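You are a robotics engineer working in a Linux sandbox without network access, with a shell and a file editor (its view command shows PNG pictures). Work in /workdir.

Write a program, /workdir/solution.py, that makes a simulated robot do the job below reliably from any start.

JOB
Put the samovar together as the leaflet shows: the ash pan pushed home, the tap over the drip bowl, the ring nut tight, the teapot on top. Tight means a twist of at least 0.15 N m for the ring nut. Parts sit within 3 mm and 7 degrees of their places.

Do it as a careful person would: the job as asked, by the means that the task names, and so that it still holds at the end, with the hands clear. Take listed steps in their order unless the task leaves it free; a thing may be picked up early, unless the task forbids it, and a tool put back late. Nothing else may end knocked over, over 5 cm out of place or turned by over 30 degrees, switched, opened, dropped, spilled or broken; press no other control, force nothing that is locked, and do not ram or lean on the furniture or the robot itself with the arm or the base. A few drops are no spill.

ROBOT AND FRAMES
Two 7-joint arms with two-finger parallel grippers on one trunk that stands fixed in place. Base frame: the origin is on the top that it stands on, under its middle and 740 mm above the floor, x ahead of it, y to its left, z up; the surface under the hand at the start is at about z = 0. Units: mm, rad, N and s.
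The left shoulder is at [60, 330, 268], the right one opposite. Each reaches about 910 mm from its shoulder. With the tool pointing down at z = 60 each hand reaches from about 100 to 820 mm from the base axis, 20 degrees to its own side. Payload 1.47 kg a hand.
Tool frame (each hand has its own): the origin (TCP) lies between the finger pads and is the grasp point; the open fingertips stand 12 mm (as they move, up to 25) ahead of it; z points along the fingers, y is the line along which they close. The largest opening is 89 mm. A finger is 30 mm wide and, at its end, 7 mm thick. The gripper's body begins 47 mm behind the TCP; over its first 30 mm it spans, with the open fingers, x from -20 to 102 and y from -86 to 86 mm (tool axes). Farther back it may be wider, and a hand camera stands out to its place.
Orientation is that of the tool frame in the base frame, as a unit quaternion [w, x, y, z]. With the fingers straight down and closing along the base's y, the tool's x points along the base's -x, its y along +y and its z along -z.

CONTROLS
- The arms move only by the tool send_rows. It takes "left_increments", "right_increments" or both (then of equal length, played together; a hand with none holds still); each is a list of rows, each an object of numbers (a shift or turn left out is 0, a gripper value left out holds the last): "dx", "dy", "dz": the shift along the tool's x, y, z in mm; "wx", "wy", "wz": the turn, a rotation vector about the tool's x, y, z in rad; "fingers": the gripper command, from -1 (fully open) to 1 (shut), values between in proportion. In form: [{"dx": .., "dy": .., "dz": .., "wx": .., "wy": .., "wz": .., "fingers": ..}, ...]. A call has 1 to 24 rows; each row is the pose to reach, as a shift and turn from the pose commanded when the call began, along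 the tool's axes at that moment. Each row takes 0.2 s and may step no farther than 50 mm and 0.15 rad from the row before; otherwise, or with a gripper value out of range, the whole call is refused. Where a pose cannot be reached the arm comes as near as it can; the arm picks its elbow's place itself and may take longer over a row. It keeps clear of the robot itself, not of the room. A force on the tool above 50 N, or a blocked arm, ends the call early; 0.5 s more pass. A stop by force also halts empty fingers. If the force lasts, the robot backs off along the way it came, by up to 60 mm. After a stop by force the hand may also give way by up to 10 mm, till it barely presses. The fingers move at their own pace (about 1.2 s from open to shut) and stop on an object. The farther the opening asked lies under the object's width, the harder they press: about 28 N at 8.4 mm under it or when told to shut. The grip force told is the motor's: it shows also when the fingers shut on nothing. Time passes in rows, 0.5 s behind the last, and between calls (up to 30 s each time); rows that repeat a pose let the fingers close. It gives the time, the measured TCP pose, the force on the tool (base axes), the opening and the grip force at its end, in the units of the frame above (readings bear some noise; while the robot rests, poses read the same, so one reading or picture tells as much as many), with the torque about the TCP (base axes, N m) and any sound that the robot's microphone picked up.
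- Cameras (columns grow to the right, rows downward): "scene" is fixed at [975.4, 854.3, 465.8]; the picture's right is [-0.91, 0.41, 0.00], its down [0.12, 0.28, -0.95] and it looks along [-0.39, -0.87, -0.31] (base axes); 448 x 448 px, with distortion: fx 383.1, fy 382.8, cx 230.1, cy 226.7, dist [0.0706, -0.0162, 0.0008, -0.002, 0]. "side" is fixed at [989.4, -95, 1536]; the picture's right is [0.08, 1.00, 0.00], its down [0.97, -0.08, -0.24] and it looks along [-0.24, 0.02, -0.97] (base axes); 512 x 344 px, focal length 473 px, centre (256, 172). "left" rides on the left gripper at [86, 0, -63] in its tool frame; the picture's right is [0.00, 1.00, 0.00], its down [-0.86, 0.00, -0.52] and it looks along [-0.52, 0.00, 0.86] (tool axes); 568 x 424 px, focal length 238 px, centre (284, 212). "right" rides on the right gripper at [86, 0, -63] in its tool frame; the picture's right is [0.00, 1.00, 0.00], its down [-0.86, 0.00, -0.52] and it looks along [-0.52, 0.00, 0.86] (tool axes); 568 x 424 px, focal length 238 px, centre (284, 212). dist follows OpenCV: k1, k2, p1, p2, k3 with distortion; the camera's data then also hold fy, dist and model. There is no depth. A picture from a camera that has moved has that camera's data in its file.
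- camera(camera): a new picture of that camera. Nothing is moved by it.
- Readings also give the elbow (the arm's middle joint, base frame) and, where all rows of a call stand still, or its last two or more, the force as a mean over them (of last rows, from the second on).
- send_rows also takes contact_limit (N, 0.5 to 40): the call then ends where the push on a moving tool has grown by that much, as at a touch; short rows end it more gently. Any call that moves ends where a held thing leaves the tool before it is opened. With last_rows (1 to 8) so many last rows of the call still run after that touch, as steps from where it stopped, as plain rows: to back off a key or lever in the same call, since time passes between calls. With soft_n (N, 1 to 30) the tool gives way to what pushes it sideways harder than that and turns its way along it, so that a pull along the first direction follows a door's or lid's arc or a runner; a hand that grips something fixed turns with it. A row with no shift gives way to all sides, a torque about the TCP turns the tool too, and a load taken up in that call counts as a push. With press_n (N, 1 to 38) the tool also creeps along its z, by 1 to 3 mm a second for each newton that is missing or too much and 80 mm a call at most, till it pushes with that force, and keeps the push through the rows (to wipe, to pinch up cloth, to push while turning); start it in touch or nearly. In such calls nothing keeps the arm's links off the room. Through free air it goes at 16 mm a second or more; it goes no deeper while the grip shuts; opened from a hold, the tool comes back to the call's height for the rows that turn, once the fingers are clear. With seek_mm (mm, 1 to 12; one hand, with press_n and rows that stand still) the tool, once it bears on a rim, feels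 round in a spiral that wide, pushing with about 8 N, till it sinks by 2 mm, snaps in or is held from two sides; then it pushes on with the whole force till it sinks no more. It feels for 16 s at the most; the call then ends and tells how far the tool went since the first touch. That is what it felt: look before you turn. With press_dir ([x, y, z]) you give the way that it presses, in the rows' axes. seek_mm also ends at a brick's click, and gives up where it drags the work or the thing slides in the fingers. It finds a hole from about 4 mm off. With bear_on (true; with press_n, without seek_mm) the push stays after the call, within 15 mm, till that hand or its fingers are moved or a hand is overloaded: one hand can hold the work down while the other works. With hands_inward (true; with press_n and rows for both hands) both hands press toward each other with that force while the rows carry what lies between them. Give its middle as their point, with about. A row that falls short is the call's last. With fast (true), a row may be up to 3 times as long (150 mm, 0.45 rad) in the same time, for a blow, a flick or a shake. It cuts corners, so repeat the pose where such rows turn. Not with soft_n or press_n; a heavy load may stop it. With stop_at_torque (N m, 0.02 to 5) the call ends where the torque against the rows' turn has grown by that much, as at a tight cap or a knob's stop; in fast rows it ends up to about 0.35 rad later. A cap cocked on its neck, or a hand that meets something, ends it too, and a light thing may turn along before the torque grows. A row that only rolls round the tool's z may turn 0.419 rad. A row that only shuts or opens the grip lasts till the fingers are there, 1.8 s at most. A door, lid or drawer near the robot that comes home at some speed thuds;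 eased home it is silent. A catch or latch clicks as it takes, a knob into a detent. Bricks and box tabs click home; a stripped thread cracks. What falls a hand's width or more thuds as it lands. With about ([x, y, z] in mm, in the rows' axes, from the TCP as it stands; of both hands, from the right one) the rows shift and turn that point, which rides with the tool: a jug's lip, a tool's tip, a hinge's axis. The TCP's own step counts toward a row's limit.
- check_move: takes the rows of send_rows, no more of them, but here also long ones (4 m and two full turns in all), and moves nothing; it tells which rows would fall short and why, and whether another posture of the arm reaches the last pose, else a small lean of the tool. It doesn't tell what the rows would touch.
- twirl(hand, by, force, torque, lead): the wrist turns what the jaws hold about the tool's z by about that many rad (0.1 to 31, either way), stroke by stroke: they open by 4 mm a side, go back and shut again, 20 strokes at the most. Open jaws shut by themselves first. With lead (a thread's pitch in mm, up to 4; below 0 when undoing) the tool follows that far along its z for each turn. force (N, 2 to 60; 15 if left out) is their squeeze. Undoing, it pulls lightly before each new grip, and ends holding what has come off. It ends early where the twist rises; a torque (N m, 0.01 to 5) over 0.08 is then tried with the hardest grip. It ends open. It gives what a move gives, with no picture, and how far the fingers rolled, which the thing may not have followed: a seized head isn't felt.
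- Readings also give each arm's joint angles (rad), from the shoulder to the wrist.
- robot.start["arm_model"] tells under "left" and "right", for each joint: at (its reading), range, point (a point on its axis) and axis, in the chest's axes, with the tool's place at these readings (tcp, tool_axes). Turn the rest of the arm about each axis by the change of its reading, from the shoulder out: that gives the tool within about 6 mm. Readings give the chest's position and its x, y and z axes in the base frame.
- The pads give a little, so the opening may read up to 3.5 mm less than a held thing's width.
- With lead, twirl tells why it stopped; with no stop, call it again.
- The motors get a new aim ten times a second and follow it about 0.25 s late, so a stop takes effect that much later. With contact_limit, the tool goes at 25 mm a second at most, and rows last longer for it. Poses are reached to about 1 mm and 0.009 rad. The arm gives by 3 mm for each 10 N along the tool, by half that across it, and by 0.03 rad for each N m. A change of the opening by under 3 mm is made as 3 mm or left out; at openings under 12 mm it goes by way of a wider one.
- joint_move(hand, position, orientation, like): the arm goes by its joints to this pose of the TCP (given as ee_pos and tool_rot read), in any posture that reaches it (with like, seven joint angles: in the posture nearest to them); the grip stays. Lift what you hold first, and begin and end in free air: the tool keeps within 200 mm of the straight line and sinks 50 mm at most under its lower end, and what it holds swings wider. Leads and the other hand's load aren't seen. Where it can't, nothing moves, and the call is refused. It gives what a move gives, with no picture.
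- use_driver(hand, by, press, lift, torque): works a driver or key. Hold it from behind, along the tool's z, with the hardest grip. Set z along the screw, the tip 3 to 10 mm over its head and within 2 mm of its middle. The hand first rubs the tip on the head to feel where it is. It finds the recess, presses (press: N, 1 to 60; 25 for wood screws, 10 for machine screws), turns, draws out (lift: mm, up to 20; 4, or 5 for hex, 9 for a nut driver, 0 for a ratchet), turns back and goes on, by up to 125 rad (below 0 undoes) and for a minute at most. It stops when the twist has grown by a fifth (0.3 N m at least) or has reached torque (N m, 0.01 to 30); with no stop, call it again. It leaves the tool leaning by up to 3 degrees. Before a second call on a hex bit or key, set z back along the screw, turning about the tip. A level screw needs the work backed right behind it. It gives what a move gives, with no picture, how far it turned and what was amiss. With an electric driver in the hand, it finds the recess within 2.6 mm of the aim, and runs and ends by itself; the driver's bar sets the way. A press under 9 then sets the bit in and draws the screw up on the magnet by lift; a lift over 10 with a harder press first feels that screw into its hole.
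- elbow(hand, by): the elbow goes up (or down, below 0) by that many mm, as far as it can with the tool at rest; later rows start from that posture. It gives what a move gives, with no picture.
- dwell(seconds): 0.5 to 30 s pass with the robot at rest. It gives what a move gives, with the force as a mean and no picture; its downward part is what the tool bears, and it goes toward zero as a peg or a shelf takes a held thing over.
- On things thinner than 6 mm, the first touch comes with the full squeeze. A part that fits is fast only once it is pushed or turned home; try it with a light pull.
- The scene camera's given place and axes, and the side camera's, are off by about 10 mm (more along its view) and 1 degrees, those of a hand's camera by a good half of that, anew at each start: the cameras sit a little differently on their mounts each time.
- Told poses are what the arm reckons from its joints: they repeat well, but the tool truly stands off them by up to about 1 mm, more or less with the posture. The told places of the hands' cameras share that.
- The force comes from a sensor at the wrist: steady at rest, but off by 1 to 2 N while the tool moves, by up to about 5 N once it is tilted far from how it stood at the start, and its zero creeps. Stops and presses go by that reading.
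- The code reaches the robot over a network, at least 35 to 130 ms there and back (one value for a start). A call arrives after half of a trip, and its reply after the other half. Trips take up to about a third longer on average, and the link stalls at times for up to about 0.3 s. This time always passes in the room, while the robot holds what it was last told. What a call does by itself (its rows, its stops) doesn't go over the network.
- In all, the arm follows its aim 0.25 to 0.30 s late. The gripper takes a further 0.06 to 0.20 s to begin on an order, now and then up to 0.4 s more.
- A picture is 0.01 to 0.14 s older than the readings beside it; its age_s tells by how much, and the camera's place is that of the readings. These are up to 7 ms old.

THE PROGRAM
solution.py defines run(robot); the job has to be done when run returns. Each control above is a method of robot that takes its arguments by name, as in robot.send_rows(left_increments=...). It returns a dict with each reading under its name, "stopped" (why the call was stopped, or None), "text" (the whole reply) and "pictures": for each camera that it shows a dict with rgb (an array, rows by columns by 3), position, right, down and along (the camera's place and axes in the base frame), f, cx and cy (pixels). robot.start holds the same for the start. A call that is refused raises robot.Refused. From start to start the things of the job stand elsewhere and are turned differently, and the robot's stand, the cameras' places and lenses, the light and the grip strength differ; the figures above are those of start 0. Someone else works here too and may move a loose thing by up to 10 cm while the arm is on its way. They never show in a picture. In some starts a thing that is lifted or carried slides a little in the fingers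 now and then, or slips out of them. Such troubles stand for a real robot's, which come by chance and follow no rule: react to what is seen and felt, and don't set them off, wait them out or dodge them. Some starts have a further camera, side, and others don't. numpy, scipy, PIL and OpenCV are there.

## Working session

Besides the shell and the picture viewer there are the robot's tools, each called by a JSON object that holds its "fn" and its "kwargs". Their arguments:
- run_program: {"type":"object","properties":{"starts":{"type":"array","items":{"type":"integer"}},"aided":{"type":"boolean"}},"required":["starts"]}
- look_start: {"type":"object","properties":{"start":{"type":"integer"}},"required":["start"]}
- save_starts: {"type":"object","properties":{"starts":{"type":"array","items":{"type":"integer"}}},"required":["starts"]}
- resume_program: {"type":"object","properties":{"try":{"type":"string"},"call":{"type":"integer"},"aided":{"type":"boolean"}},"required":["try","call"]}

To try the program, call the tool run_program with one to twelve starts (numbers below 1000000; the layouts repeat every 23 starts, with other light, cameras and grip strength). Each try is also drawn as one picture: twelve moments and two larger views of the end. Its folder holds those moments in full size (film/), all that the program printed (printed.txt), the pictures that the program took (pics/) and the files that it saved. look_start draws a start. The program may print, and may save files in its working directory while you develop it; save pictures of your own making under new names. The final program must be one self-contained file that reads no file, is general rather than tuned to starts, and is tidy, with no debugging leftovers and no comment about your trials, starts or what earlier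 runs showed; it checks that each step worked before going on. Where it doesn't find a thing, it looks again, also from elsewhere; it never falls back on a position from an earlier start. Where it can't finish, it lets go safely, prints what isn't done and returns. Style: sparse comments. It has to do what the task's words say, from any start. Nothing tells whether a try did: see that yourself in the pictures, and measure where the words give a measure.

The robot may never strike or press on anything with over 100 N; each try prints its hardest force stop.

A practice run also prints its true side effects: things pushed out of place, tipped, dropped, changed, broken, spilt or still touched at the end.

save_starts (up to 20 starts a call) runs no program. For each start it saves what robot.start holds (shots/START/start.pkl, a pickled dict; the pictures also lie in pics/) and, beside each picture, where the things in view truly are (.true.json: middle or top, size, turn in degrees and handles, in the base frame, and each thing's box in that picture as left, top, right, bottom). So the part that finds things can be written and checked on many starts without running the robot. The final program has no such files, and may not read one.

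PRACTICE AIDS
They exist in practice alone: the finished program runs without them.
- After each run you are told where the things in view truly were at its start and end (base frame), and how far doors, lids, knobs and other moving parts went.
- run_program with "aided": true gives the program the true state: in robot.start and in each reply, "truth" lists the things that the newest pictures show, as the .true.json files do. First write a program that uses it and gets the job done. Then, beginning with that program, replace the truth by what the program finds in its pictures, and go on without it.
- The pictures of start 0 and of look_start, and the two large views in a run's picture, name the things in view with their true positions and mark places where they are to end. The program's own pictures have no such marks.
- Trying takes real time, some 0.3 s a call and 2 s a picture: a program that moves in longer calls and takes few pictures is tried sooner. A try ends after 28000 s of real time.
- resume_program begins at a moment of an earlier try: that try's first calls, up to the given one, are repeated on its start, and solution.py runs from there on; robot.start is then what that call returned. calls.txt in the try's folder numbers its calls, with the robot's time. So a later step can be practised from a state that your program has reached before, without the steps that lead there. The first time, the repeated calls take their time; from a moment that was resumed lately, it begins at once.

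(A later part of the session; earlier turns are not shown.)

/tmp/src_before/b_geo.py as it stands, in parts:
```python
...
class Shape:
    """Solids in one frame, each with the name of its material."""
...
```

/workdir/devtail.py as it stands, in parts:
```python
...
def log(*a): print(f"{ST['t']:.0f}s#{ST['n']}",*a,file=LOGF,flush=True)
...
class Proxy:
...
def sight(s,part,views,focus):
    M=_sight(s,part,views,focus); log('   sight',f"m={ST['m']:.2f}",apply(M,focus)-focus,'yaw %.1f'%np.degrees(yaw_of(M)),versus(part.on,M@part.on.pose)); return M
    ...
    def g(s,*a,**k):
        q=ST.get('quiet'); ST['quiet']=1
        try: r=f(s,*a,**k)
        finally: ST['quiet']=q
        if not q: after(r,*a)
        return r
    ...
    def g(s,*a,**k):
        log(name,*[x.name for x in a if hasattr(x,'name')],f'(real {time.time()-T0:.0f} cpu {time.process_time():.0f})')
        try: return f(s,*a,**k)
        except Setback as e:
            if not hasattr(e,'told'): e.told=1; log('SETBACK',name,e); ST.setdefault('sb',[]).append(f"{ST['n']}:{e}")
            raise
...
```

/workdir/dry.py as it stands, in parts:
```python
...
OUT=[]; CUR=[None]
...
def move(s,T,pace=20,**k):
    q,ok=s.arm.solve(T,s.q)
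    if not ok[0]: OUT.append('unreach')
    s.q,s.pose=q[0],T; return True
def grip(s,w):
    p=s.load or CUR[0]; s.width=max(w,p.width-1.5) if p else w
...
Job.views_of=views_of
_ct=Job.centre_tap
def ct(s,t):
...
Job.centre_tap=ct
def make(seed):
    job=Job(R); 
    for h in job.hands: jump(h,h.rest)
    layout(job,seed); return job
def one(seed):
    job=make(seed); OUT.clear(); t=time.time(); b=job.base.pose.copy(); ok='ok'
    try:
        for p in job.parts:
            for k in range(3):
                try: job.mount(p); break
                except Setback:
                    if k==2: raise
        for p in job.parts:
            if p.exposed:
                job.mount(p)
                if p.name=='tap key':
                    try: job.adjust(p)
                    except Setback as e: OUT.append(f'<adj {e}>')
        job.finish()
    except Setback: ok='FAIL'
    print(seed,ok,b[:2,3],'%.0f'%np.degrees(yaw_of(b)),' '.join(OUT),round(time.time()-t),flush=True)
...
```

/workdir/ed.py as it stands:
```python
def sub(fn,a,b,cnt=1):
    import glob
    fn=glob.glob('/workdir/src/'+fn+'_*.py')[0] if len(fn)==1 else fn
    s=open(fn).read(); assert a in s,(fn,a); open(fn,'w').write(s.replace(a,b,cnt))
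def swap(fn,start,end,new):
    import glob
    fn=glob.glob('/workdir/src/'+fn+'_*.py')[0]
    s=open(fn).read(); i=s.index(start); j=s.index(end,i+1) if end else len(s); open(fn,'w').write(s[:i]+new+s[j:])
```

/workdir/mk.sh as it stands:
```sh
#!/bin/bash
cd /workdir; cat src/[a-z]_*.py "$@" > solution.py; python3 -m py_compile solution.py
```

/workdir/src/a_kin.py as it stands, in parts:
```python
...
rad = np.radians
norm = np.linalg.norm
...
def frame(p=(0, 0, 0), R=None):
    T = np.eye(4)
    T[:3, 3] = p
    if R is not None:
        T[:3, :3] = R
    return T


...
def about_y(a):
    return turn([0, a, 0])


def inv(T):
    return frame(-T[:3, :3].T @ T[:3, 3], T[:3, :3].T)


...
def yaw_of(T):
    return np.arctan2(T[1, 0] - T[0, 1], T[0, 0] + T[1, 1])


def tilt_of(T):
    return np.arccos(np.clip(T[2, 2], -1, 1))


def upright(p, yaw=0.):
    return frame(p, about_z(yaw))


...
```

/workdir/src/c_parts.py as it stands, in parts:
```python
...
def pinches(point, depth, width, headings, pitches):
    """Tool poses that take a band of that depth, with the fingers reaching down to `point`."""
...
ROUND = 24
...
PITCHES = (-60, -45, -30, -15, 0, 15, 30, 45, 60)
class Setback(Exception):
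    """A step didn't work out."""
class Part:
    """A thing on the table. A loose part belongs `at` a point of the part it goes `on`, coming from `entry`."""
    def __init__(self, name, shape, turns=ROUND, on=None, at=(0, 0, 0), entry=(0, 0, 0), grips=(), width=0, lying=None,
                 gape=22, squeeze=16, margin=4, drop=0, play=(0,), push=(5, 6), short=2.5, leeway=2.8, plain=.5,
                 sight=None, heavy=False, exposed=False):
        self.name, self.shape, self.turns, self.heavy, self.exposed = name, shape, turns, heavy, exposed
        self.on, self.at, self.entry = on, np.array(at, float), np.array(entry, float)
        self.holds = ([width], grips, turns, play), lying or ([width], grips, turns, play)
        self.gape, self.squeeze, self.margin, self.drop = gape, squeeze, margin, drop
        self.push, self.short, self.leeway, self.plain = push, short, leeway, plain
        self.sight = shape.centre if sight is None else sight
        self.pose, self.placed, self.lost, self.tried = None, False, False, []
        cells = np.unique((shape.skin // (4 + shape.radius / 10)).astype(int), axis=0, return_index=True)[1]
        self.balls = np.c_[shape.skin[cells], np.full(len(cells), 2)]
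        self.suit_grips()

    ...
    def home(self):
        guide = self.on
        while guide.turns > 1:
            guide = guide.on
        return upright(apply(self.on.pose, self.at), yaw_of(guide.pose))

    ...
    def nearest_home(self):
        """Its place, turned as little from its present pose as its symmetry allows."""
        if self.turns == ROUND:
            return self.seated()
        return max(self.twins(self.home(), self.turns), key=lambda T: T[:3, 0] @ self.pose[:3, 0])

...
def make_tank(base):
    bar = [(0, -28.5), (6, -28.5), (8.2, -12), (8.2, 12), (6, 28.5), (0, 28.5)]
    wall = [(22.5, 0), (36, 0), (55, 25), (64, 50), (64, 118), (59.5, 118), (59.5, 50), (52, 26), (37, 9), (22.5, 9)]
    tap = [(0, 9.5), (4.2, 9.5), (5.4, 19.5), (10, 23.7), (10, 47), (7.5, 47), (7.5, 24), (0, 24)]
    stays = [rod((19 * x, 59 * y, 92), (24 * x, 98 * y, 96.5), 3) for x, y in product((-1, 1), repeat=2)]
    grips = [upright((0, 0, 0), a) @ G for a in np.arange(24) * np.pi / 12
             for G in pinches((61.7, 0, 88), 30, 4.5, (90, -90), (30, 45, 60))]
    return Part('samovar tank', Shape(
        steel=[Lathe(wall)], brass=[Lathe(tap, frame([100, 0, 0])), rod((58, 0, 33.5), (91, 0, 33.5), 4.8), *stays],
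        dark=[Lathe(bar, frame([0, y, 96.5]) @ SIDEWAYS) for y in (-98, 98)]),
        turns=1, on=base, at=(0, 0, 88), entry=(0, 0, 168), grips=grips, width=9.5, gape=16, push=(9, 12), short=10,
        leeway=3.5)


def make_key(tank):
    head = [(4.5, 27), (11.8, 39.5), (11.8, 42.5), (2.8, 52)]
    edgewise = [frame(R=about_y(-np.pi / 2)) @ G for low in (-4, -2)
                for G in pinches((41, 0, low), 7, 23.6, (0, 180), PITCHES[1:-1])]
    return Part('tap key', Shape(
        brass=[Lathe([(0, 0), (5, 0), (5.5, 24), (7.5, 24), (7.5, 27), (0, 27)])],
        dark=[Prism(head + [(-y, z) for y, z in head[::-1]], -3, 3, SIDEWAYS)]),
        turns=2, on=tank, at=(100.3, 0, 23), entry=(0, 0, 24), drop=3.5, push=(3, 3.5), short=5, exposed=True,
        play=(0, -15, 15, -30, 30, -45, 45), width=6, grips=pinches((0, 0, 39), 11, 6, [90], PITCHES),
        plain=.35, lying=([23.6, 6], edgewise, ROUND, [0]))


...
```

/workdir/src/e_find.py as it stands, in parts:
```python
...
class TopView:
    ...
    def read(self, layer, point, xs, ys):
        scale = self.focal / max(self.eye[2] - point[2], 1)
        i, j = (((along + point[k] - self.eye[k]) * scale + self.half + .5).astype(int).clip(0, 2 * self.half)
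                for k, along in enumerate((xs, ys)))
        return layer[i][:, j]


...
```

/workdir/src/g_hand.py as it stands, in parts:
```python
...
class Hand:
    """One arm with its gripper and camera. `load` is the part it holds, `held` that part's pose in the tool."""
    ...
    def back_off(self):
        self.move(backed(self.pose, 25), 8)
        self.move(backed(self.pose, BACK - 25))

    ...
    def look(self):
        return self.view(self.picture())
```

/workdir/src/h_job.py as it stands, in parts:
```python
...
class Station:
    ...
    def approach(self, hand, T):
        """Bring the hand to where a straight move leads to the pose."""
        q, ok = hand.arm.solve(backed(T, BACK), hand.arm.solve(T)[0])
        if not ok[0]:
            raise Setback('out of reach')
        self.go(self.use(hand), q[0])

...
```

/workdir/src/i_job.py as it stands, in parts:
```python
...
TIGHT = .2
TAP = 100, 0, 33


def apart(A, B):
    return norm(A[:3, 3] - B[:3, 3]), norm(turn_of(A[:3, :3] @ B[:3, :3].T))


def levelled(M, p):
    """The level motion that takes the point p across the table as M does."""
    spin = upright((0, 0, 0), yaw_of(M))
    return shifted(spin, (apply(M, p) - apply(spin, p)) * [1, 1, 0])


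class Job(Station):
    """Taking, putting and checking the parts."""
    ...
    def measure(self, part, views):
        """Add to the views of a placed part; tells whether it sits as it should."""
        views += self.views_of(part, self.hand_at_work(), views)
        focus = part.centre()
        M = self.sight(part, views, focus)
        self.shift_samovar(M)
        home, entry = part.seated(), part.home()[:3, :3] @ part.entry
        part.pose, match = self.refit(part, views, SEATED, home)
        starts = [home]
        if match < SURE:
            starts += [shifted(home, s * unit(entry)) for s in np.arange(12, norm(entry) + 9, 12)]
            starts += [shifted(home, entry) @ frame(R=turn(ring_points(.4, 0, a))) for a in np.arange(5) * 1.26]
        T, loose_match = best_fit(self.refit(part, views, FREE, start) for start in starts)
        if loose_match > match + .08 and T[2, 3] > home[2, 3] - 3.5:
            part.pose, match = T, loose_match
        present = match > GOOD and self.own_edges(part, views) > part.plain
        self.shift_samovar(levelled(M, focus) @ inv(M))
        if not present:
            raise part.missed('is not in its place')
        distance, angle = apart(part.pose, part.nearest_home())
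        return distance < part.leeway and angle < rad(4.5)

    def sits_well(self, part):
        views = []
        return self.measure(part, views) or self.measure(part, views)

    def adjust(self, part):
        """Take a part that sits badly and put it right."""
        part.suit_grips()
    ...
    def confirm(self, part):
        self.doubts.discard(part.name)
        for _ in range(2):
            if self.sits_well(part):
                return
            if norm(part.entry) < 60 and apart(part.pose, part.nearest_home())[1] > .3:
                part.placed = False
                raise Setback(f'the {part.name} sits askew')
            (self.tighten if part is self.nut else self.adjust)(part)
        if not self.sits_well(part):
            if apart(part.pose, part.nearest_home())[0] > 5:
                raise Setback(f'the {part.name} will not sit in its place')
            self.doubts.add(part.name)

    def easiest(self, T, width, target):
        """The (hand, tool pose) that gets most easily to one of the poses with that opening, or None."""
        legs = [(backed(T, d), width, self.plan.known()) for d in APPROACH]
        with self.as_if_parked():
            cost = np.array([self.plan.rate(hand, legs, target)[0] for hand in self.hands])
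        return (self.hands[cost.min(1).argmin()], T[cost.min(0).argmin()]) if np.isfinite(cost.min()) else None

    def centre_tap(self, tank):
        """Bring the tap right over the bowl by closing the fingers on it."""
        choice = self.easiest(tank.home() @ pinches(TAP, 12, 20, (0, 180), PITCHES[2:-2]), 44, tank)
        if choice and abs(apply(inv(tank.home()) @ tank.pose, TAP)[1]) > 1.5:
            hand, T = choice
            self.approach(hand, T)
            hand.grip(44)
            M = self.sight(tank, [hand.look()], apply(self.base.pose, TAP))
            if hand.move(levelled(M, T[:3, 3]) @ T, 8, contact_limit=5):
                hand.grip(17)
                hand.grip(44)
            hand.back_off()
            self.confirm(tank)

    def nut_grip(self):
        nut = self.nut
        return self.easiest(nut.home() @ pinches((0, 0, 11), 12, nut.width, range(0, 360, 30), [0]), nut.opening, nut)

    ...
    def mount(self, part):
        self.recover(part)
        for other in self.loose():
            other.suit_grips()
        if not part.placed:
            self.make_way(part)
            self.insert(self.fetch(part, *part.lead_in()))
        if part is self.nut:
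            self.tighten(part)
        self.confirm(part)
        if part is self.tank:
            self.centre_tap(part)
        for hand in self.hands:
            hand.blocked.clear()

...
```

```bash
cd /workdir; cat ed.py; cat devtail.py | head -120; cat src/b_geo.py | sed -n 1,60p; sed -n 1,100p src/a_kin.py
```

```text
def sub(fn,a,b,cnt=1):
    import glob
    fn=glob.glob('/workdir/src/'+fn+'_*.py')[0] if len(fn)==1 else fn
    s=open(fn).read(); assert a in s,(fn,a); open(fn,'w').write(s.replace(a,b,cnt))
def swap(fn,start,end,new):
    import glob
    fn=glob.glob('/workdir/src/'+fn+'_*.py')[0]
    s=open(fn).read(); i=s.index(start); j=s.index(end,i+1) if end else len(s); open(fn,'w').write(s[:i]+new+s[j:])


# ---- development only
import pickle,time,functools,traceback
np.set_printoptions(precision=1,suppress=True,linewidth=200)
TN={'samovar base':('samovar base',(42.2,0,128)),'ash pan':('ash pan',(0,16.7,17)),'drip bowl':('drip bowl',(0,0,16)),'sealing ring':('sealing ring',(0,0,4)),'samovar tank':('samovar tank',(23,0,59)),'tap key':('tap key',(0,0,26)),'tank lid':('tank lid',(0,0,15)),'ring nut':('ring nut',(0,0,9)),'crown':('samovar crown',(0,0,20)),'teapot':('small teapot',(0,0,33)),'infuser':('tea infuser',(0,0,23)),'teapot lid':('teapot lid',(0,0,21.5)),'leaflet':('samovar leaflet',(0,0,132.5))}
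LOGF=open('log.txt','w'); TRUTH={}; FRESH={}; ST=dict(t=0,n=0,pic=0,job=None); T0=time.time()
def log(*a): print(f"{ST['t']:.0f}s#{ST['n']}",*a,file=LOGF,flush=True)
def tpose(name,t,board=None):
    c=np.array(t['centre'],float); d=0
    if board is not None and t['tilt']>2:
        l=apply(inv(board),c); d=(0 if l[0]>0 else np.pi) if abs(l[0])-165>abs(l[1])-430 else np.sign(l[1])*np.pi/2
    R=turn(rad(t['tilt'])*np.array([-np.sin(d),np.cos(d),0]))@about_z(rad(t['yaw']-90))
    return frame(c-R@TN[name][1],R)
class Proxy:
    def __init__(s,r):
        s.r=r; s.start=r.start; s.Refused=r.Refused
        for t in r.start.get('truth') or []: TRUTH[t['name']]=t
    def __getattr__(s,k):
        def f(**kw):
            ST['n']+=1
            try: r=getattr(s.r,k)(**kw)
            except s.Refused as e: log('  REFUSED',k,e,kw if k=='joint_move' else ''); raise
            ST['t']=r.get('time_s',ST['t'])
            if k=='camera':
                FRESH.clear()
                for t in r.get('truth') or []: TRUTH[t['name']]=FRESH[t['name']]=t
                r['pictures'][kw['camera']]['truth']=dict(FRESH)
                return r
            h=kw.get('hand') or ('left' if 'left_increments' in kw else 'right'); rows=kw.get(h+'_increments')
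            if h+'_ee_pos' in r:
                d=np.array([rows[-1].get(a,0) for a in('dx','dy','dz')]) if rows else ''
                x=' qerr %.2f'%abs(np.array(r[h+'_joint angles'])-kw['like']).max() if 'like' in kw else ''
                log('  ',h[0],k[:5],d,{a:b for a,b in kw.items() if a not in('hand','position','orientation','like',h+'_increments')} or '','at',np.array(r[h+'_ee_pos']),'F',np.array(r[h+'_force']),'w',r[h+'_width'],r[h+'_grasp_force'],x,r['stopped'] or '',np.round(r[h+'_joint angles'],2).tolist() if 'blocked' in (r['stopped'] or '') else '',*[l for l in r['text'].split('\n') if 'sound' in l.lower() or 'heard' in l.lower()])
            if k in('twirl',) or 'stop_at_torque' in kw: log('    TEXT',r[h+'_wrist_torque'],r['text'][r['text'].find('chest axes'):][60:].replace('\n',' | '))
            return r
        return f
_view=Hand.view
def view(s,picture):
    v=_view(s,picture); pose=s.pose_in(picture); v.id=ST['pic']; ST['pic']+=1; j=ST['job']
    pickle.dump(dict(picture={k:picture[k] for k in('f','cx','cy')},png=cv2.imencode('.png',picture['rgb'])[1],pose=pose,mount=s.mount,width=s.width,hand=s.name,truth=picture.get('truth'),call=ST['n'],poses={t.name:t.pose for t in j.plan.things},load=s.load and s.load.name,held=s.held),open(f'view{v.id}.pkl','wb'))
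    return v
Hand.view=view
def versus(part,T):
    t=TRUTH.get(TN.get(part.name,[0])[0])
    if not t: return ''
    e=(np.degrees(yaw_of(T))+90-t['yaw']+180/part.turns)%(360/part.turns)-180/part.turns
    return f"err {apply(T,TN[part.name][1])-t['centre']} tilt {np.degrees(tilt_of(T)):.1f}/{t['tilt']}"+(f" yaw {e:.1f}" if part.turns<ROUND else '')+('' if t['name'] in FRESH else ' (old)')
_refit=Job.refit
def refit(s,part,views,*a,**k):
    T,m=_refit(s,part,views,*a,**k); ST.get('quiet') or log('   fit',part.name,[v.id for v in views],f'm={m:.2f}',T[:3,3],versus(part,T)); return T,m
Job.refit=refit
_fit=fit
def fit(*a,**k):
    r=_fit(*a,**k); ST['m']=r[1]; return r
_sight=Job.sight
def sight(s,part,views,focus):
    M=_sight(s,part,views,focus); log('   sight',f"m={ST['m']:.2f}",apply(M,focus)-focus,'yaw %.1f'%np.degrees(yaw_of(M)),versus(part.on,M@part.on.pose)); return M
Job.sight=sight
_measure=Job.measure
def measure(s,part,views):
    r=_measure(s,part,views); t=TRUTH.get(TN[part.name][0]); o=TRUTH.get(TN[part.on.name][0]); h=part.nearest_home()
    log('   MEASURED',part.name,r,h[:3,:3].T@(part.pose[:3,3]-h[:3,3]),'ang %.1f'%np.degrees(apart(part.pose,h)[1]),*(['true',h[:3,:3].T@(tpose(part.name,t)[:3,3]-apply(tpose(part.on.name,dict(o,tilt=0)),part.at)),t['tilt'],versus(part,part.pose)] if t and o else [])); return r
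Job.measure=measure
_interpret=Job.interpret
def interpret(s,*a):
    ST['quiet']=1
    try: _interpret(s,*a)
    finally: ST['quiet']=0
    for p in [s.board,s.leaflet,s.base]+s.loose(): log('   found',p.name,*(['NONE'] if p.pose is None else [p.pose[:3,3],'yaw %.0f tilt %.0f'%(np.degrees(yaw_of(p.pose)),np.degrees(tilt_of(p.pose))),versus(p,p.pose)]))
Job.interpret=interpret
def quietly(name,after):
    f=getattr(Job,name)
    def g(s,*a,**k):
        q=ST.get('quiet'); ST['quiet']=1
        try: r=f(s,*a,**k)
        finally: ST['quiet']=q
        if not q: after(r,*a)
        return r
    setattr(Job,name,g)
quietly('settle',lambda r,p,vs,st:log('   settle',p.name,[v.id for v in vs],f'm={r[1]:.2f}',r[0][:3,3],versus(p,r[0])))
quietly('find',lambda r,ps,*a:[log('   find',p.name,*(['NONE'] if p.pose is None else [p.pose[:3,3],'tilt %.0f'%np.degrees(tilt_of(p.pose)),versus(p,p.pose)])) for p in ps])
quietly('check_load',lambda r,h,v:log('   held',h.load.name,v.id,h.load.pose[:3,3],versus(h.load,h.load.pose),'m=%.2f'%ST['job'].refit(h.load,[v],HELD,blurs=FINE)[1] if 0 else ''))
def traced(cls,name):
    f=getattr(cls,name)
    def g(s,*a,**k):
        log(name,*[x.name for x in a if hasattr(x,'name')],f'(real {time.time()-T0:.0f} cpu {time.process_time():.0f})')
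        try: return f(s,*a,**k)
        except Setback as e:
            if not hasattr(e,'told'): e.told=1; log('SETBACK',name,e); ST.setdefault('sb',[]).append(f"{ST['n']}:{e}")
            raise
    setattr(cls,name,g)
for n in 'mount take grasp insert feed set_down put_away set_aside tighten inspect survey search locate adjust measure centre_tap'.split():
    if hasattr(Job,n): traced(Job,n)
_init=Job.__init__
def init(s,robot): _init(s,robot); ST['job']=s
Job.__init__=init
def report(job):
    b=TRUTH.get('samovar base')
    for p in job.parts if b else []:
        t=TRUTH.get(TN[p.name][0])
        if t: log('REL',p.name,apply(inv(tpose('samovar base',b)),tpose(p.name,t)[:3,3]),'yaw',t['yaw']-b['yaw'],'tilt',t['tilt'])
_run=run
def run(robot):
    robot=Proxy(robot)
    try: _run(robot)
    except Exception: log(traceback.format_exc()); print(traceback.format_exc()[-400:])
    report(ST['job']); log('END',ST.get('sb'))


# ---------------------------------------------------------------- solids

class Solid:
    """A counter-clockwise polygon, swept into a body by a subclass and set at `place` in its part."""

    def __init__(self, polygon, place=None, drawn=True):
        self.a = np.array(polygon, float)
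        if np.sum(self.a[:, 0] * np.roll(self.a[:, 1], -1) - self.a[:, 1] * np.roll(self.a[:, 0], -1)) < 0:
            self.a = self.a[::-1]
        self.d = np.roll(self.a, -1, 0) - self.a
        self.length = norm(self.d, axis=1)
        self.normal = unit(self.d[:, ::-1] * [1, -1])
        self.before = np.roll(self.normal, 1, 0)
        self.sharp = (self.normal * self.before).sum(1) < .8
        self.place = np.eye(4) if place is None else place
        self.back = inv(self.place)
        self.drawn = drawn

    def flat_distance(self, p, sides=slice(None)):
        w = p[:, None] - self.a
        t = np.clip((w * self.d).sum(2) / self.length ** 2, 0, 1)
        gap = norm(w - t[..., None] * self.d, axis=2)[:, sides].min(1)
        crosses = (w[..., 1] >= 0) != (w[..., 1] >= self.d[:, 1])
        left = (self.d[:, 0] * w[..., 1] - self.d[:, 1] * w[..., 0]) * self.d[:, 1] > 0
        return np.where((crosses & left).sum(1) % 2, -gap, gap)


def spread(length, step):
    n = max(1, int(round(length / step)))
    return (np.arange(n) + .5) / n


def within(p, bounds, reach):
    return np.maximum(bounds[0] - p, p - bounds[1]).max(-1) < reach


def ring_points(r, z, angle):
    return np.stack(np.broadcast_arrays(r * np.cos(angle), r * np.sin(angle), z), -1)


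class Lathe(Solid):
    """The polygon (radius, height) turned about z."""

    def __init__(self, polygon, place=None, drawn=True):
        super().__init__(polygon, place, drawn)
        r, top = self.a.max(0)
        self.bounds = np.array([[-r, -r, self.a[:, 1].min()], [r, r, top]])

    def distance(self, p):
        off_axis = (self.a[:, 0] > 0) | (self.d[:, 0] != 0)
        return self.flat_distance(np.c_[np.hypot(p[:, 0], p[:, 1]) + 1e-6, p[:, 2]], off_axis)

    def hits(self, p, ray):
        dz = np.where(abs(self.d[:, 1]) < 1e-3, 1e-3, self.d[:, 1])
        k = self.d[:, 0] / dz
        r, dr = self.a[:, 0] + k * (p[:, 2:] - self.a[:, 1]), k * ray[:, 2:]
        a = (ray[:, :2] ** 2).sum(1)[:, None] - dr ** 2 + 1e-9
        b = (p[:, :2] * ray[:, :2]).sum(1)[:, None] - r * dr
"""Assemble the samovar in the leaflet's order.

Parts are found by fitting their outlines to hand-camera pictures, grips and
paths are chosen with a model of the arms and the table, and each part is
lowered by feel and checked before the next one is taken.
"""
from contextlib import contextmanager, suppress
from functools import partial
from itertools import combinations, islice, product

import cv2
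import numpy as np
from scipy.optimize import least_squares, linear_sum_assignment
from scipy.sparse.csgraph import dijkstra
from scipy.spatial.distance import cdist
from scipy.spatial.transform import Rotation

HANDS = ('left', 'right')
UP = np.array([0., 0., 1.])
rad = np.radians
norm = np.linalg.norm


# ---------------------------------------------------------------- frames

def frame(p=(0, 0, 0), R=None):
    T = np.eye(4)
    T[:3, 3] = p
    if R is not None:
        T[:3, :3] = R
    return T


def turn(v):
    return Rotation.from_rotvec(v).as_matrix()


def turn_of(R):
    return Rotation.from_matrix(R).as_rotvec()


def about_z(a):
    return turn([0, 0, a])


def about_y(a):
    return turn([0, a, 0])


def inv(T):
    return frame(-T[:3, :3].T @ T[:3, 3], T[:3, :3].T)


def apply(T, p):
    return np.asarray(p, float) @ T[:3, :3].T + T[:3, 3]


def shifted(T, d):
    T = np.array(T)
    T[..., :3, 3] += d
    return T


def unit(v):
    return v / np.maximum(norm(v, axis=-1, keepdims=True), 1e-9)


def wrap(a):
    return (a + np.pi) % (2 * np.pi) - np.pi


def yaw_of(T):
    return np.arctan2(T[1, 0] - T[0, 1], T[0, 0] + T[1, 1])


def tilt_of(T):
    return np.arccos(np.clip(T[2, 2], -1, 1))


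def upright(p, yaw=0.):
    return frame(p, about_z(yaw))


def hand_axes(heading, pitch):
    """Tool axes with the camera toward `heading` and the fingers leaning that way by `pitch`."""
    return about_z(heading) @ about_y(-pitch) @ np.diag([1., -1., -1.])


def between(A, B, t):
    return frame(A[:3, 3] + t * (B[:3, 3] - A[:3, 3]), A[:3, :3] @ turn(t * turn_of(A[:3, :3].T @ B[:3, :3])))


# ---------------------------------------------------------------- arms

# link, place on the upstretched arm (x, z from the shoulder), radius
ARM_BALLS = [(2, 0, 90, 60), (2, 0, 150, 60), (2, 10, 200, 60), (2, 30, 245, 64), (2, 52, 293, 76), (3, 0, 320, 66),
             (4, -25, 390, 60), (4, -25, 460, 60), (4, -25, 530, 60), (4, -25, 590, 64), (4, -25, 636, 72),
             (5, -101, 620, 58), (5, -101, 675, 54), (5, -101, 722, 48)]
```

```bash
cd /workdir; export OMP_NUM_THREADS=1 OPENBLAS_NUM_THREADS=1; cat > /tmp/e.py <<'E'
from ed import *
sub('c',"drop=3.5, push=(3, 3.5), short=5, exposed=True,\n        play=(0, -15, 15, -30, 30, -45, 45), width=6, grips=pinches((0, 0, 39), 11, 6, [90], PITCHES),\n        plain=.35, lying=([23.6, 6], edgewise, ROUND, [0]))",
 "drop=6, push=(3, 3.5), short=4, exposed=True,\n        play=(0, -15, 15, -30, 30, -45, 45), width=6, grips=pinches((0, 0, 39), 11, 6, [90], PITCHES),\n        plain=.35, lying=([23.6, 6], edgewise, ROUND, [0]), fin=(leaning, 6, 18))")
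sub('c',"    return Part('tap key', Shape(","    leaning = frame((0, 0, 43), about_y(.11)) @ pinches((0, 0, 0), 8, 6, (90, -90), PITCHES[2:-2])\n    return Part('tap key', Shape(")
sub('c',"        leeway=3.5)","        leeway=3.5, fin=(pinches((100, 0, 33), 12, 20, (0, 180), PITCHES[2:-2]), 20, 44))")
sub('c',"sight=None, heavy=False, exposed=False):","sight=None, heavy=False, exposed=False, fin=None):")
sub('c',"self.push, self.short, self.leeway, self.plain = push, short, leeway, plain","self.push, self.short, self.leeway, self.plain, self.fin = push, short, leeway, plain, fin")
sub('i',"TAP = 100, 0, 33\n","")
swap('i',"    def centre_tap(","    def nut_grip(",'''    def square_up(self, part):
        """Turn a part that pivots freely to its place by closing the fingers on its fin."""
        poses, width, opening = part.fin
        choice = self.easiest(part.home() @ poses, opening, part)
        if choice:
            hand, T = choice
            self.approach(hand, T)
            hand.grip(opening)
            M = self.sight(part, [hand.look()], T[:3, 3])
            if hand.move(levelled(M, T[:3, 3]) @ T, 8, contact_limit=5):
                hand.grip(width - 3)
                hand.grip(opening)
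            hand.back_off()

''')
sub('i','''            if norm(part.entry) < 60 and apart(part.pose, part.nearest_home())[1] > .3:
                part.placed = False
                raise Setback(f'the {part.name} sits askew')
            (self.tighten if part is self.nut else self.adjust)(part)
''','''            distance, angle = apart(part.pose, part.nearest_home())
            if part.fin and distance < part.leeway and tilt_of(part.pose) < .08:
                self.square_up(part)
            elif norm(part.entry) < 60 and angle > .3:
                part.placed = False
                raise Setback(f'the {part.name} sits askew')
            else:
                (self.tighten if part is self.nut else self.adjust)(part)
''')
sub('i','''        if part is self.tank:
            self.centre_tap(part)
''','''        if part is self.tank and abs(yaw_of(inv(part.home()) @ part.pose)) > .015:
            self.square_up(part)
            self.confirm(part)
''')
sub('devtail.py','measure centre_tap','measure square_up')
s=open('dry.py').read()
i=s.index('_ct=Job.centre_tap'); j=s.index('def make(seed)')
s=s[:i]+'''def squared(s,t):
    n=[0]; g=Hand.back_off
    Hand.back_off=lambda h:(n.append(1),g(h))
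    try: s.square_up(t)
    except Setback as e: OUT.append(f'<sq {t.name} {e}>')
    Hand.back_off=g
    if len(n)==1: OUT.append('nosq:'+t.name)
'''+s[j:]
s=s.replace("                try: job.mount(p); break\n","                try:\n                    job.mount(p)\n                    if p is job.tank: squared(job,p)\n                    break\n")
s=s.replace("""                if p.name=='tap key':
                    try: job.adjust(p)
                    except Setback as e: OUT.append(f'<adj {e}>')
""","                if p.name=='tap key': squared(job,p)\n")
open('dry.py','w').write(s)
E
PYTHONPATH=. python3 /tmp/e.py; ./mk.sh devtail.py; (timeout 550 python3 dry.py "range(1,8)" > o1.txt 2>&1 &  timeout 550 python3 dry.py "range(8,15)" > o2.txt 2>&1; wait); cat o1.txt o2.txt
```

```text
1 ok [551. -75.] 0 M:teapot 89
2 ok [ 601. -125.] 0  59
3 ok [ 727. -114.] -176 M:base 48
4 ok [456. 176.] -2 M:teapot 85
5 ok [551. -25.] 0  53
6 ok [551. -75.] 0  57
7 ok [585. -90.] 66 M:pan 82
8 ok [ 551. -125.] 0 M:pan 67
9 ok [551. -25.] 0 M:teapot 73
10 ok [601. 175.] 0  52
11 ok [ 467. -247.] 86 M:base 71
12 ok [ 551. -125.] 0  56
13 ok [601. -25.] 0 M:teapot nosq:samovar tank 71
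14 ok [501. -25.] 0  61
```

```bash
cd /workdir; cat > devsq.py <<'E'


_mount=Job.mount
def mount(s,p):
    if p.name=='tap key' and p.placed and not ST.get('sq'):
        ST['sq']=1; fin=p.fin
        for a in (13,-13):
            p.fin=(upright((0,0,0),rad(a))@fin[0],)+fin[1:]
            if s.easiest(p.home()@p.fin[0],fin[2],p):
                log('DEV turning key',a)
                with suppress(Setback): s.square_up(p)
                break
        p.fin=fin
    _mount(s,p)
    if p is s.tank and not ST.get('st'):
        ST['st']=1; log('DEV squaring tank'); s.square_up(p); s.confirm(p)
Job.mount=mount
E
./mk.sh devtail.py devsq.py; python3 -c "print([(n,n%23) for n in (6021,6017,6022,6003,6008,6011,6018,6012)])"
```

```text
[(6021, 18), (6017, 14), (6022, 19), (6003, 0), (6008, 5), (6011, 8), (6018, 15), (6012, 9)]
```

{"fn": "run_program", "kwargs": {"starts": [6021,6017,6022,6003,6008,6011,6018,6012], "aided": true}}

```text
start 6021: the program ran to its end; ended at 977 s after 481 calls; force stops 0; side effects: none; picture: runs/021_start6021/film.png
truly, at the start (base frame, mm): samovar base middle [697.0, -205.0, 140.0], turned -1.0 degrees; ash pan middle [595.0, 37.0, 29.0], turned 90.0 degrees; drip bowl middle [731.0, 254.0, 28.0], turned -129.0 degrees; sealing ring middle [421.0, -117.0, 16.0], turned 11.0 degrees; samovar tank middle [513.0, -340.0, 71.0], turned 90.0 degrees; tap key middle [640.0, -374.0, 38.0], turned 94.0 degrees; tank lid middle [490.0, 230.0, 27.0], turned 90.0 degrees; samovar crown middle [525.0, -551.0, 32.0], turned 133.0 degrees; small teapot middle [489.0, 20.0, 45.0], turned 93.0 degrees; tea infuser middle [676.0, -10.0, 35.0], turned -92.0 degrees; teapot lid middle [707.0, 164.0, 34.0], turned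 9.0 degrees; ring nut middle [741.0, -370.0, 21.0], turned 38.0 degrees; samovar leaflet middle [263.0, -353.0, 133.0], turned 90.0 degrees; turkish delight box middle [286.0, 160.0, 11.0], turned -174.0 degrees; dried mint box middle [280.0, 260.0, 9.0], turned 175.0 degrees; samovar board middle [580.0, -125.0, 14.0], turned 90.0 degrees
truly, at the end (base frame, mm): samovar base middle [580.0, -144.0, 140.0], turned -57.0 degrees; ash pan middle [627.0, -138.0, 37.0], turned -57.0 degrees; drip bowl middle [527.0, -177.0, 36.0], turned -96.0 degrees; sealing ring middle [615.0, -122.0, 96.0], turned 32.0 degrees; samovar tank middle [596.0, -134.0, 159.0], turned -58.0 degrees; tap key middle [531.0, -176.0, 149.0], turned 123.0 degrees; tank lid middle [615.0, -122.0, 227.0], turned 122.0 degrees; samovar crown middle [616.0, -122.0, 272.0], turned -179.0 degrees; small teapot middle [618.0, -123.0, 317.0], turned -59.0 degrees; tea infuser middle [532.0, -55.0, 35.0], turned -3.0 degrees; teapot lid middle [705.0, 165.0, 34.0], turned 9.0 degrees; ring nut middle [616.0, -122.0, 243.0], turned 24.0 degrees
Stopped: the infuser is out of reach. Not done: infuser, teapot lid.

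start 6017: the program ran to its end; ended at 1217 s after 596 calls; force stops 0; side effects: none; picture: runs/021_start6017/film.png
truly, at the start (base frame, mm): samovar base middle [503.0, -82.0, 140.0], turned -82.0 degrees; ash pan middle [584.0, 80.0, 29.0], turned 12.0 degrees; drip bowl middle [707.0, 101.0, 24.0], turned 31.0 degrees; sealing ring middle [670.0, -239.0, 16.0], turned 161.0 degrees; samovar tank middle [463.0, -290.0, 71.0], turned 90.0 degrees; tap key middle [652.0, -322.0, 38.0], turned 149.0 degrees; tank lid middle [403.0, 273.0, 27.0], turned -11.0 degrees; samovar crown middle [530.0, -526.0, 26.0], turned 74.0 degrees; small teapot middle [414.0, 124.0, 45.0], turned 178.0 degrees; tea infuser middle [580.0, 205.0, 35.0], turned 90.0 degrees; teapot lid middle [643.0, 283.0, 34.0], turned -143.0 degrees; ring nut middle [690.0, -453.0, 21.0], turned 104.0 degrees; samovar leaflet middle [234.0, -316.0, 133.0], turned 90.0 degrees; samovar board middle [530.0, -75.0, 14.0], turned 90.0 degrees; turkish delight box middle [236.0, 210.0, 11.0], turned -174.0 degrees; dried mint box middle [230.0, 310.0, 9.0], turned 175.0 degrees
truly, at the end (base frame, mm): samovar base middle [503.0, -82.0, 140.0], turned -82.0 degrees; ash pan middle [548.0, -97.0, 37.0], turned -82.0 degrees; drip bowl middle [442.0, -91.0, 36.0], turned 36.0 degrees; sealing ring middle [545.0, -77.0, 96.0], turned 153.0 degrees; samovar tank middle [523.0, -79.0, 159.0], turned -82.0 degrees; tap key middle [446.0, -90.0, 149.0], turned -84.0 degrees; tank lid middle [546.0, -77.0, 227.0], turned -83.0 degrees; samovar crown middle [546.0, -76.0, 272.0], turned -173.0 degrees; small teapot middle [547.0, -78.0, 317.0], turned -85.0 degrees; tea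 infuser middle [547.0, -78.0, 337.0], turned 65.0 degrees; teapot lid middle [548.0, -79.0, 375.0], turned -109.0 degrees; ring nut middle [545.0, -77.0, 243.0], turned 143.0 degrees; samovar board middle [530.0, -75.0, 14.0], turned 90.0 degrees; turkish delight box middle [236.0, 210.0, 11.0], turned -174.0 degrees; samovar leaflet middle [234.0, -316.0, 133.0], turned 90.0 degrees; dried mint box middle [230.0, 310.0, 9.0], turned 175.0 degrees
truly, parts that move: big cooker oven dial turns from 0 (shut) to 260 (open) degrees: 0 at the start, 0 to 0 on the way, 0 at the end

start 6022: the program ran to its end; ended at 1596 s after 793 calls; force stops 0; side effects: none; picture: runs/021_start6022/film.png
truly, at the start (base frame, mm): samovar base middle [488.0, -167.0, 140.0], turned -98.0 degrees; ash pan middle [545.0, -13.0, 29.0], turned 90.0 degrees; drip bowl middle [684.0, -40.0, 28.0], turned -42.0 degrees; sealing ring middle [692.0, -193.0, 16.0], turned 96.0 degrees; samovar tank middle [463.0, -390.0, 71.0], turned 90.0 degrees; tap key middle [683.0, -128.0, 38.0], turned -14.0 degrees; tank lid middle [408.0, 244.0, 25.0], turned -178.0 degrees; samovar crown middle [527.0, -629.0, 26.0], turned 145.0 degrees; small teapot middle [430.0, 11.0, 45.0], turned 90.0 degrees; tea infuser middle [580.0, 105.0, 35.0], turned 90.0 degrees; teapot lid middle [542.0, 221.0, 34.0], turned -125.0 degrees; ring nut middle [663.0, -300.0, 21.0], turned -83.0 degrees; turkish delight box middle [236.0, 110.0, 11.0], turned -174.0 degrees; dried mint box middle [230.0, 210.0, 9.0], turned 175.0 degrees; samovar board middle [530.0, -175.0, 14.0], turned 90.0 degrees; samovar leaflet middle [246.0, -425.0, 133.0], turned 89.0 degrees
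truly, at the end (base frame, mm): samovar base middle [488.0, -167.0, 140.0], turned -98.0 degrees; ash pan middle [528.0, -192.0, 37.0], turned -98.0 degrees; drip bowl middle [426.0, -159.0, 36.0], turned -68.0 degrees; sealing ring middle [529.0, -173.0, 96.0], turned 134.0 degrees; samovar tank middle [508.0, -169.0, 159.0], turned -98.0 degrees; tap key middle [432.0, -159.0, 149.0], turned -99.0 degrees; tank lid middle [530.0, -172.0, 227.0], turned 82.0 degrees; samovar crown middle [531.0, -173.0, 272.0], turned -103.0 degrees; small teapot middle [531.0, -174.0, 317.0], turned -97.0 degrees; tea infuser middle [531.0, -174.0, 337.0], turned 68.0 degrees; teapot lid middle [531.0, -174.0, 375.0], turned -148.0 degrees; ring nut middle [530.0, -173.0, 243.0], turned -62.0 degrees; samovar leaflet middle [246.0, -425.0, 133.0], turned 89.0 degrees
truly, parts that move: big cooker oven dial turns from 0 (shut) to 260 (open) degrees: 0 at the start, 0 to 0 on the way, 0 at the end
Stopped: the ash pan was not found. Not done: ash pan.

start 6003: the program ran to its end; ended at 948 s after 482 calls; force stops 0; side effects: none; picture: runs/021_start6003/film.png
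truly, at the start (base frame, mm): samovar base middle [593.0, -75.0, 140.0], turned 90.0 degrees; ash pan middle [595.0, 87.0, 29.0], turned 90.0 degrees; drip bowl middle [730.0, 218.0, 28.0], turned -70.0 degrees; sealing ring middle [747.0, -180.0, 16.0], turned 61.0 degrees; samovar tank middle [513.0, -290.0, 71.0], turned 90.0 degrees; tap key middle [705.0, -465.0, 38.0], turned -162.0 degrees; tank lid middle [433.0, 291.0, 27.0], turned 82.0 degrees; samovar crown middle [511.0, -458.0, 32.0], turned 16.0 degrees; small teapot middle [432.0, 124.0, 45.0], turned -89.0 degrees; tea infuser middle [735.0, 129.0, 35.0], turned 125.0 degrees; teapot lid middle [621.0, 184.0, 34.0], turned -75.0 degrees; ring nut middle [756.0, -412.0, 18.0], turned -93.0 degrees; turkish delight box middle [286.0, 210.0, 11.0], turned -174.0 degrees; samovar leaflet middle [284.0, -314.0, 133.0], turned 95.0 degrees; dried mint box middle [280.0, 310.0, 9.0], turned 175.0 degrees; fruit leather pack middle [155.0, 230.0, 9.0], turned 172.0 degrees
truly, at the end (base frame, mm): samovar base middle [593.0, -75.0, 140.0], turned 90.0 degrees; ash pan middle [551.0, -55.0, 37.0], turned 90.0 degrees; drip bowl middle [654.0, -75.0, 36.0], turned -115.0 degrees; sealing ring middle [550.0, -76.0, 96.0], turned 76.0 degrees; samovar tank middle [573.0, -75.0, 159.0], turned 92.0 degrees; tap key middle [650.0, -72.0, 149.0], turned -91.0 degrees; tank lid middle [550.0, -75.0, 227.0], turned -89.0 degrees; samovar crown middle [550.0, -74.0, 272.0], turned 63.0 degrees; small teapot middle [551.0, -74.0, 317.0], turned 88.0 degrees; tea infuser middle [551.0, -74.0, 337.0], turned 93.0 degrees; teapot lid middle [551.0, -73.0, 375.0], turned -89.0 degrees; ring nut middle [550.0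, -75.0, 243.0], turned -75.0 degrees

start 6008: the program ran to its end; ended at 921 s after 484 calls; force stops 0; side effects: none; picture: runs/021_start6008/film.png
truly, at the start (base frame, mm): samovar base middle [592.0, 175.0, 140.0], turned 90.0 degrees; ash pan middle [610.0, 336.0, 29.0], turned -29.0 degrees; drip bowl middle [756.0, 251.0, 24.0], turned -7.0 degrees; sealing ring middle [741.0, -77.0, 16.0], turned 58.0 degrees; samovar tank middle [513.0, -40.0, 71.0], turned 90.0 degrees; tap key middle [664.0, -15.0, 38.0], turned -176.0 degrees; tank lid middle [455.0, 545.0, 27.0], turned -77.0 degrees; samovar crown middle [519.0, -223.0, 32.0], turned 58.0 degrees; small teapot middle [480.0, 361.0, 45.0], turned 90.0 degrees; tea infuser middle [728.0, 455.0, 35.0], turned 27.0 degrees; teapot lid middle [716.0, 571.0, 34.0], turned -30.0 degrees; ring nut middle [700.0, -215.0, 21.0], turned 136.0 degrees; samovar leaflet middle [236.0, -51.0, 133.0], turned 98.0 degrees; turkish delight box middle [286.0, 460.0, 11.0], turned -174.0 degrees; dried mint box middle [280.0, 560.0, 9.0], turned 175.0 degrees; samovar board middle [580.0, 175.0, 14.0], turned 90.0 degrees
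truly, at the end (base frame, mm): samovar base middle [593.0, 175.0, 140.0], turned 90.0 degrees; ash pan middle [551.0, 194.0, 37.0], turned 90.0 degrees; drip bowl middle [654.0, 175.0, 36.0], turned -96.0 degrees; sealing ring middle [741.0, -77.0, 16.0], turned 58.0 degrees; samovar tank middle [569.0, -75.0, 71.0], turned 90.0 degrees; tap key middle [664.0, -15.0, 38.0], turned -176.0 degrees; tank lid middle [455.0, 545.0, 27.0], turned -77.0 degrees; samovar crown middle [519.0, -223.0, 32.0], turned 58.0 degrees; small teapot middle [480.0, 361.0, 45.0], turned 90.0 degrees; tea infuser middle [728.0, 455.0, 35.0], turned 27.0 degrees; teapot lid middle [716.0, 571.0, 34.0], turned -30.0 degrees; ring nut middle [700.0, -215.0, 21.0], turned 136.0 degrees
Stopped: the samovar base is not where it was. Not done: sealing ring, samovar tank, tap key, tank lid, ring nut, crown, teapot, infuser, teapot lid.

start 6011: the program ran to its end; ended at 1058 s after 558 calls; force stops 0; side effects: none; picture: runs/021_start6011/film.png
truly, at the start (base frame, mm): samovar base middle [592.0, -125.0, 140.0], turned 90.0 degrees; ash pan middle [595.0, 36.0, 29.0], turned 90.0 degrees; drip bowl middle [420.0, -110.0, 28.0], turned 97.0 degrees; sealing ring middle [655.0, -412.0, 16.0], turned -13.0 degrees; samovar tank middle [513.0, -340.0, 71.0], turned 90.0 degrees; tap key middle [677.0, -281.0, 38.0], turned -115.0 degrees; tank lid middle [463.0, 237.0, 27.0], turned 112.0 degrees; samovar crown middle [545.0, -535.0, 32.0], turned 88.0 degrees; small teapot middle [498.0, 54.0, 45.0], turned -94.0 degrees; tea infuser middle [693.0, 293.0, 35.0], turned -23.0 degrees; teapot lid middle [744.0, 127.0, 34.0], turned 17.0 degrees; ring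 nut middle [691.0, -542.0, 21.0], turned 12.0 degrees; turkish delight box middle [286.0, 160.0, 11.0], turned -174.0 degrees; dried mint box middle [280.0, 260.0, 9.0], turned 175.0 degrees; fruit leather pack middle [155.0, 180.0, 9.0], turned 172.0 degrees; samovar leaflet middle [234.0, -371.0, 133.0], turned 89.0 degrees
truly, at the end (base frame, mm): samovar base middle [593.0, -125.0, 140.0], turned 90.0 degrees; ash pan middle [550.0, -105.0, 37.0], turned 90.0 degrees; drip bowl middle [655.0, -126.0, 36.0], turned -94.0 degrees; sealing ring middle [550.0, -124.0, 96.0], turned 41.0 degrees; samovar tank middle [573.0, -125.0, 159.0], turned 90.0 degrees; tap key middle [651.0, -124.0, 149.0], turned -91.0 degrees; tank lid middle [550.0, -125.0, 227.0], turned 91.0 degrees; samovar crown middle [550.0, -125.0, 272.0], turned 134.0 degrees; small teapot middle [550.0, -124.0, 317.0], turned 90.0 degrees; tea infuser middle [550.0, -125.0, 337.0], turned 0.0 degrees; teapot lid middle [551.0, -126.0, 375.0], turned 3.0 degrees; ring nut middle [550.0, -125.0, 243.0], turned 53.0 degrees

start 6018: the program ran to its end; ended at 964 s after 494 calls; force stops 0; side effects: none; picture: runs/021_start6018/film.png
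truly, at the start (base frame, mm): samovar base middle [549.0, -171.0, 140.0], turned 90.0 degrees; ash pan middle [587.0, 20.0, 29.0], turned 16.0 degrees; drip bowl middle [688.0, 69.0, 28.0], turned -86.0 degrees; sealing ring middle [623.0, -298.0, 16.0], turned -63.0 degrees; samovar tank middle [469.0, -386.0, 71.0], turned 90.0 degrees; tap key middle [656.0, -418.0, 38.0], turned -136.0 degrees; tank lid middle [444.0, 230.0, 27.0], turned -133.0 degrees; samovar crown middle [528.0, -556.0, 32.0], turned 90.0 degrees; small teapot middle [425.0, -12.0, 45.0], turned 178.0 degrees; tea infuser middle [587.0, 170.0, 35.0], turned 85.0 degrees; teapot lid middle [693.0, 186.0, 34.0], turned 102.0 degrees; ring nut middle [682.0, -572.0, 21.0], turned 122.0 degrees; samovar leaflet middle [231.0, -420.0, 133.0], turned 86.0 degrees; turkish delight box middle [236.0, 110.0, 11.0], turned -174.0 degrees; dried mint box middle [230.0, 210.0, 9.0], turned 175.0 degrees; samovar board middle [536.0, -171.0, 14.0], turned 90.0 degrees
truly, at the end (base frame, mm): samovar base middle [548.0, -170.0, 140.0], turned 90.0 degrees; ash pan middle [505.0, -151.0, 37.0], turned 90.0 degrees; drip bowl middle [610.0, -170.0, 36.0], turned 22.0 degrees; sealing ring middle [506.0, -171.0, 96.0], turned -18.0 degrees; samovar tank middle [529.0, -170.0, 159.0], turned 91.0 degrees; tap key middle [607.0, -169.0, 149.0], turned -88.0 degrees; tank lid middle [506.0, -170.0, 227.0], turned 89.0 degrees; samovar crown middle [507.0, -171.0, 272.0], turned 136.0 degrees; small teapot middle [507.0, -169.0, 317.0], turned 91.0 degrees; tea infuser middle [506.0, -170.0, 337.0], turned 57.0 degrees; teapot lid middle [506.0, -170.0, 375.0], turned 133.0 degrees; ring nut middle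 [506.0, -171.0, 243.0], turned 165.0 degrees; samovar leaflet middle [231.0, -420.0, 133.0], turned 86.0 degrees
truly, parts that move: big cooker oven dial turns from 0 (shut) to 260 (open) degrees: 0 at the start, 0 to 0 on the way, 0 at the end

start 6012: the program ran to its end; ended at 935 s after 480 calls; force stops 0; side effects: none; picture: runs/021_start6012/film.png
truly, at the start (base frame, mm): samovar base middle [593.0, -175.0, 140.0], turned 90.0 degrees; ash pan middle [595.0, -13.0, 29.0], turned 90.0 degrees; drip bowl middle [426.0, -165.0, 28.0], turned 49.0 degrees; sealing ring middle [750.0, -156.0, 14.0], turned -126.0 degrees; samovar tank middle [566.0, -391.0, 71.0], turned -13.0 degrees; tap key middle [720.0, -394.0, 38.0], turned -97.0 degrees; tank lid middle [433.0, 238.0, 23.0], turned 21.0 degrees; samovar crown middle [522.0, -632.0, 20.0], turned 133.0 degrees; small teapot middle [438.0, 29.0, 45.0], turned -4.0 degrees; tea infuser middle [725.0, 126.0, 35.0], turned 72.0 degrees; teapot lid middle [606.0, 130.0, 34.0], turned -166.0 degrees; ring nut middle [699.0, -578.0, 21.0], turned 134.0 degrees; samovar board middle [580.0, -175.0, 14.0], turned 90.0 degrees; turkish delight box middle [286.0, 110.0, 11.0], turned -174.0 degrees; dried mint box middle [280.0, 210.0, 9.0], turned 175.0 degrees; samovar leaflet middle [312.0, -492.0, 81.0], turned 82.0 degrees
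truly, at the end (base frame, mm): samovar base middle [593.0, -175.0, 140.0], turned 90.0 degrees; ash pan middle [549.0, -155.0, 37.0], turned 90.0 degrees; drip bowl middle [655.0, -175.0, 36.0], turned -10.0 degrees; sealing ring middle [550.0, -176.0, 96.0], turned -144.0 degrees; samovar tank middle [572.0, -174.0, 159.0], turned 91.0 degrees; tap key middle [650.0, -173.0, 149.0], turned -91.0 degrees; tank lid middle [550.0, -174.0, 227.0], turned -89.0 degrees; samovar crown middle [550.0, -175.0, 272.0], turned 150.0 degrees; small teapot middle [551.0, -172.0, 317.0], turned 91.0 degrees; tea infuser middle [551.0, -173.0, 337.0], turned 58.0 degrees; teapot lid middle [550.0, -172.0, 375.0], turned 165.0 degrees; ring nut middle [550.0, -175.0, 243.0], turned 178.0 degrees; samovar leaflet middle [312.0, -492.0, 81.0], turned 82.0 degrees
```

```bash
cd /workdir; cat lg.sh; for r in runs/021_*; do echo $r; tail -1 $r/log.txt | cut -c1-900; done
```

```text
#!/bin/bash
# lg.sh run from to : compact log
awk -v a="$2" -v b="$3" '{split($1,x,"#"); n=x[2]+0} n>=a && n<=b' runs/$1/log.txt | grep -v "^[^ ]*    [lr] joint .*qerr [0-9.]* *$" | sed -E "s/ +/ /g; s/\[ /[/g; s/ \]/]/g; s/'contact_limit'/c/; s/, 'soft_n': 1.5/ s/; s/the force on the tool cha/F/; s/send_ //; s/stopped in row ([0-9]+) \([a-z ]+\): (.{25}).*(heard.*)?/STOP\1 \2 \3/; s/\(real.*//; s/the force on the tool cha/F/; s/samovar //" | cut -c1-${4:-170}
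runs/021_start6003
948s#482 END None
runs/021_start6008
921s#484 END ['77:the drip bowl is not where it was', '87:the drip bowl is not in its place', '128:the drip bowl is not where it was', '140:the drip bowl is not in its place', '179:the drip bowl is not where it was', '190:the drip bowl is not where it was', '200:the drip bowl is not in its place', '271:the sealing ring is not in its place', '306:the sealing ring was not found', '313:the samovar base is not where it was', '319:the samovar base is not where it was', '334:the sealing ring is not in its place', '352:the sealing ring is not in its place', '387:the sealing ring was not found', '394:the samovar base is not where it was', '400:the samovar base is not where it was', '416:the sealing ring is not in its place', '433:the sealing ring is not in its place', '468:the sealing ring was not found', '475:the samovar base is not where it was', '481:the samovar base is not where it was']
runs/021_start6011
1058s#558 END ['117:the drip bowl slipped out', '373:the crown has moved', '377:the crown is not where it was']
runs/021_start6012
935s#480 END ['146:the samovar tank is not where it was']
runs/021_start6017
1217s#596 END ['81:the ash pan has moved', '85:the ash pan is not where it was', '534:the ash pan is not in its place']
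runs/021_start6018
964s#494 END None
runs/021_start6021
977s#481 END ['50:the fingers met something at the samovar base', '62:the fingers met something at the samovar base', '434:the infuser slipped out', '449:the infuser is out of reach', '454:the infuser is out of reach', '459:the infuser is out of reach', '464:the infuser is out of reach', '469:the infuser is out of reach', '474:the infuser is out of reach', '479:the infuser is out of reach']
runs/021_start6022
1596s#793 END ['105:the drip bowl is not where it was', '501:the ash pan is not in its place', '518:the ash pan is not in its place', '552:the ash pan was not found', '558:the ash pan is not in its place', '592:the ash pan was not found', '598:the ash pan is not in its place', '632:the ash pan was not found', '638:the ash pan is not in its place', '672:the ash pan was not found', '678:the ash pan is not in its place', '712:the ash pan was not found', '718:the ash pan is not in its place', '752:the ash pan was not found', '758:the ash pan is not in its place', '792:the ash pan was not found']
```

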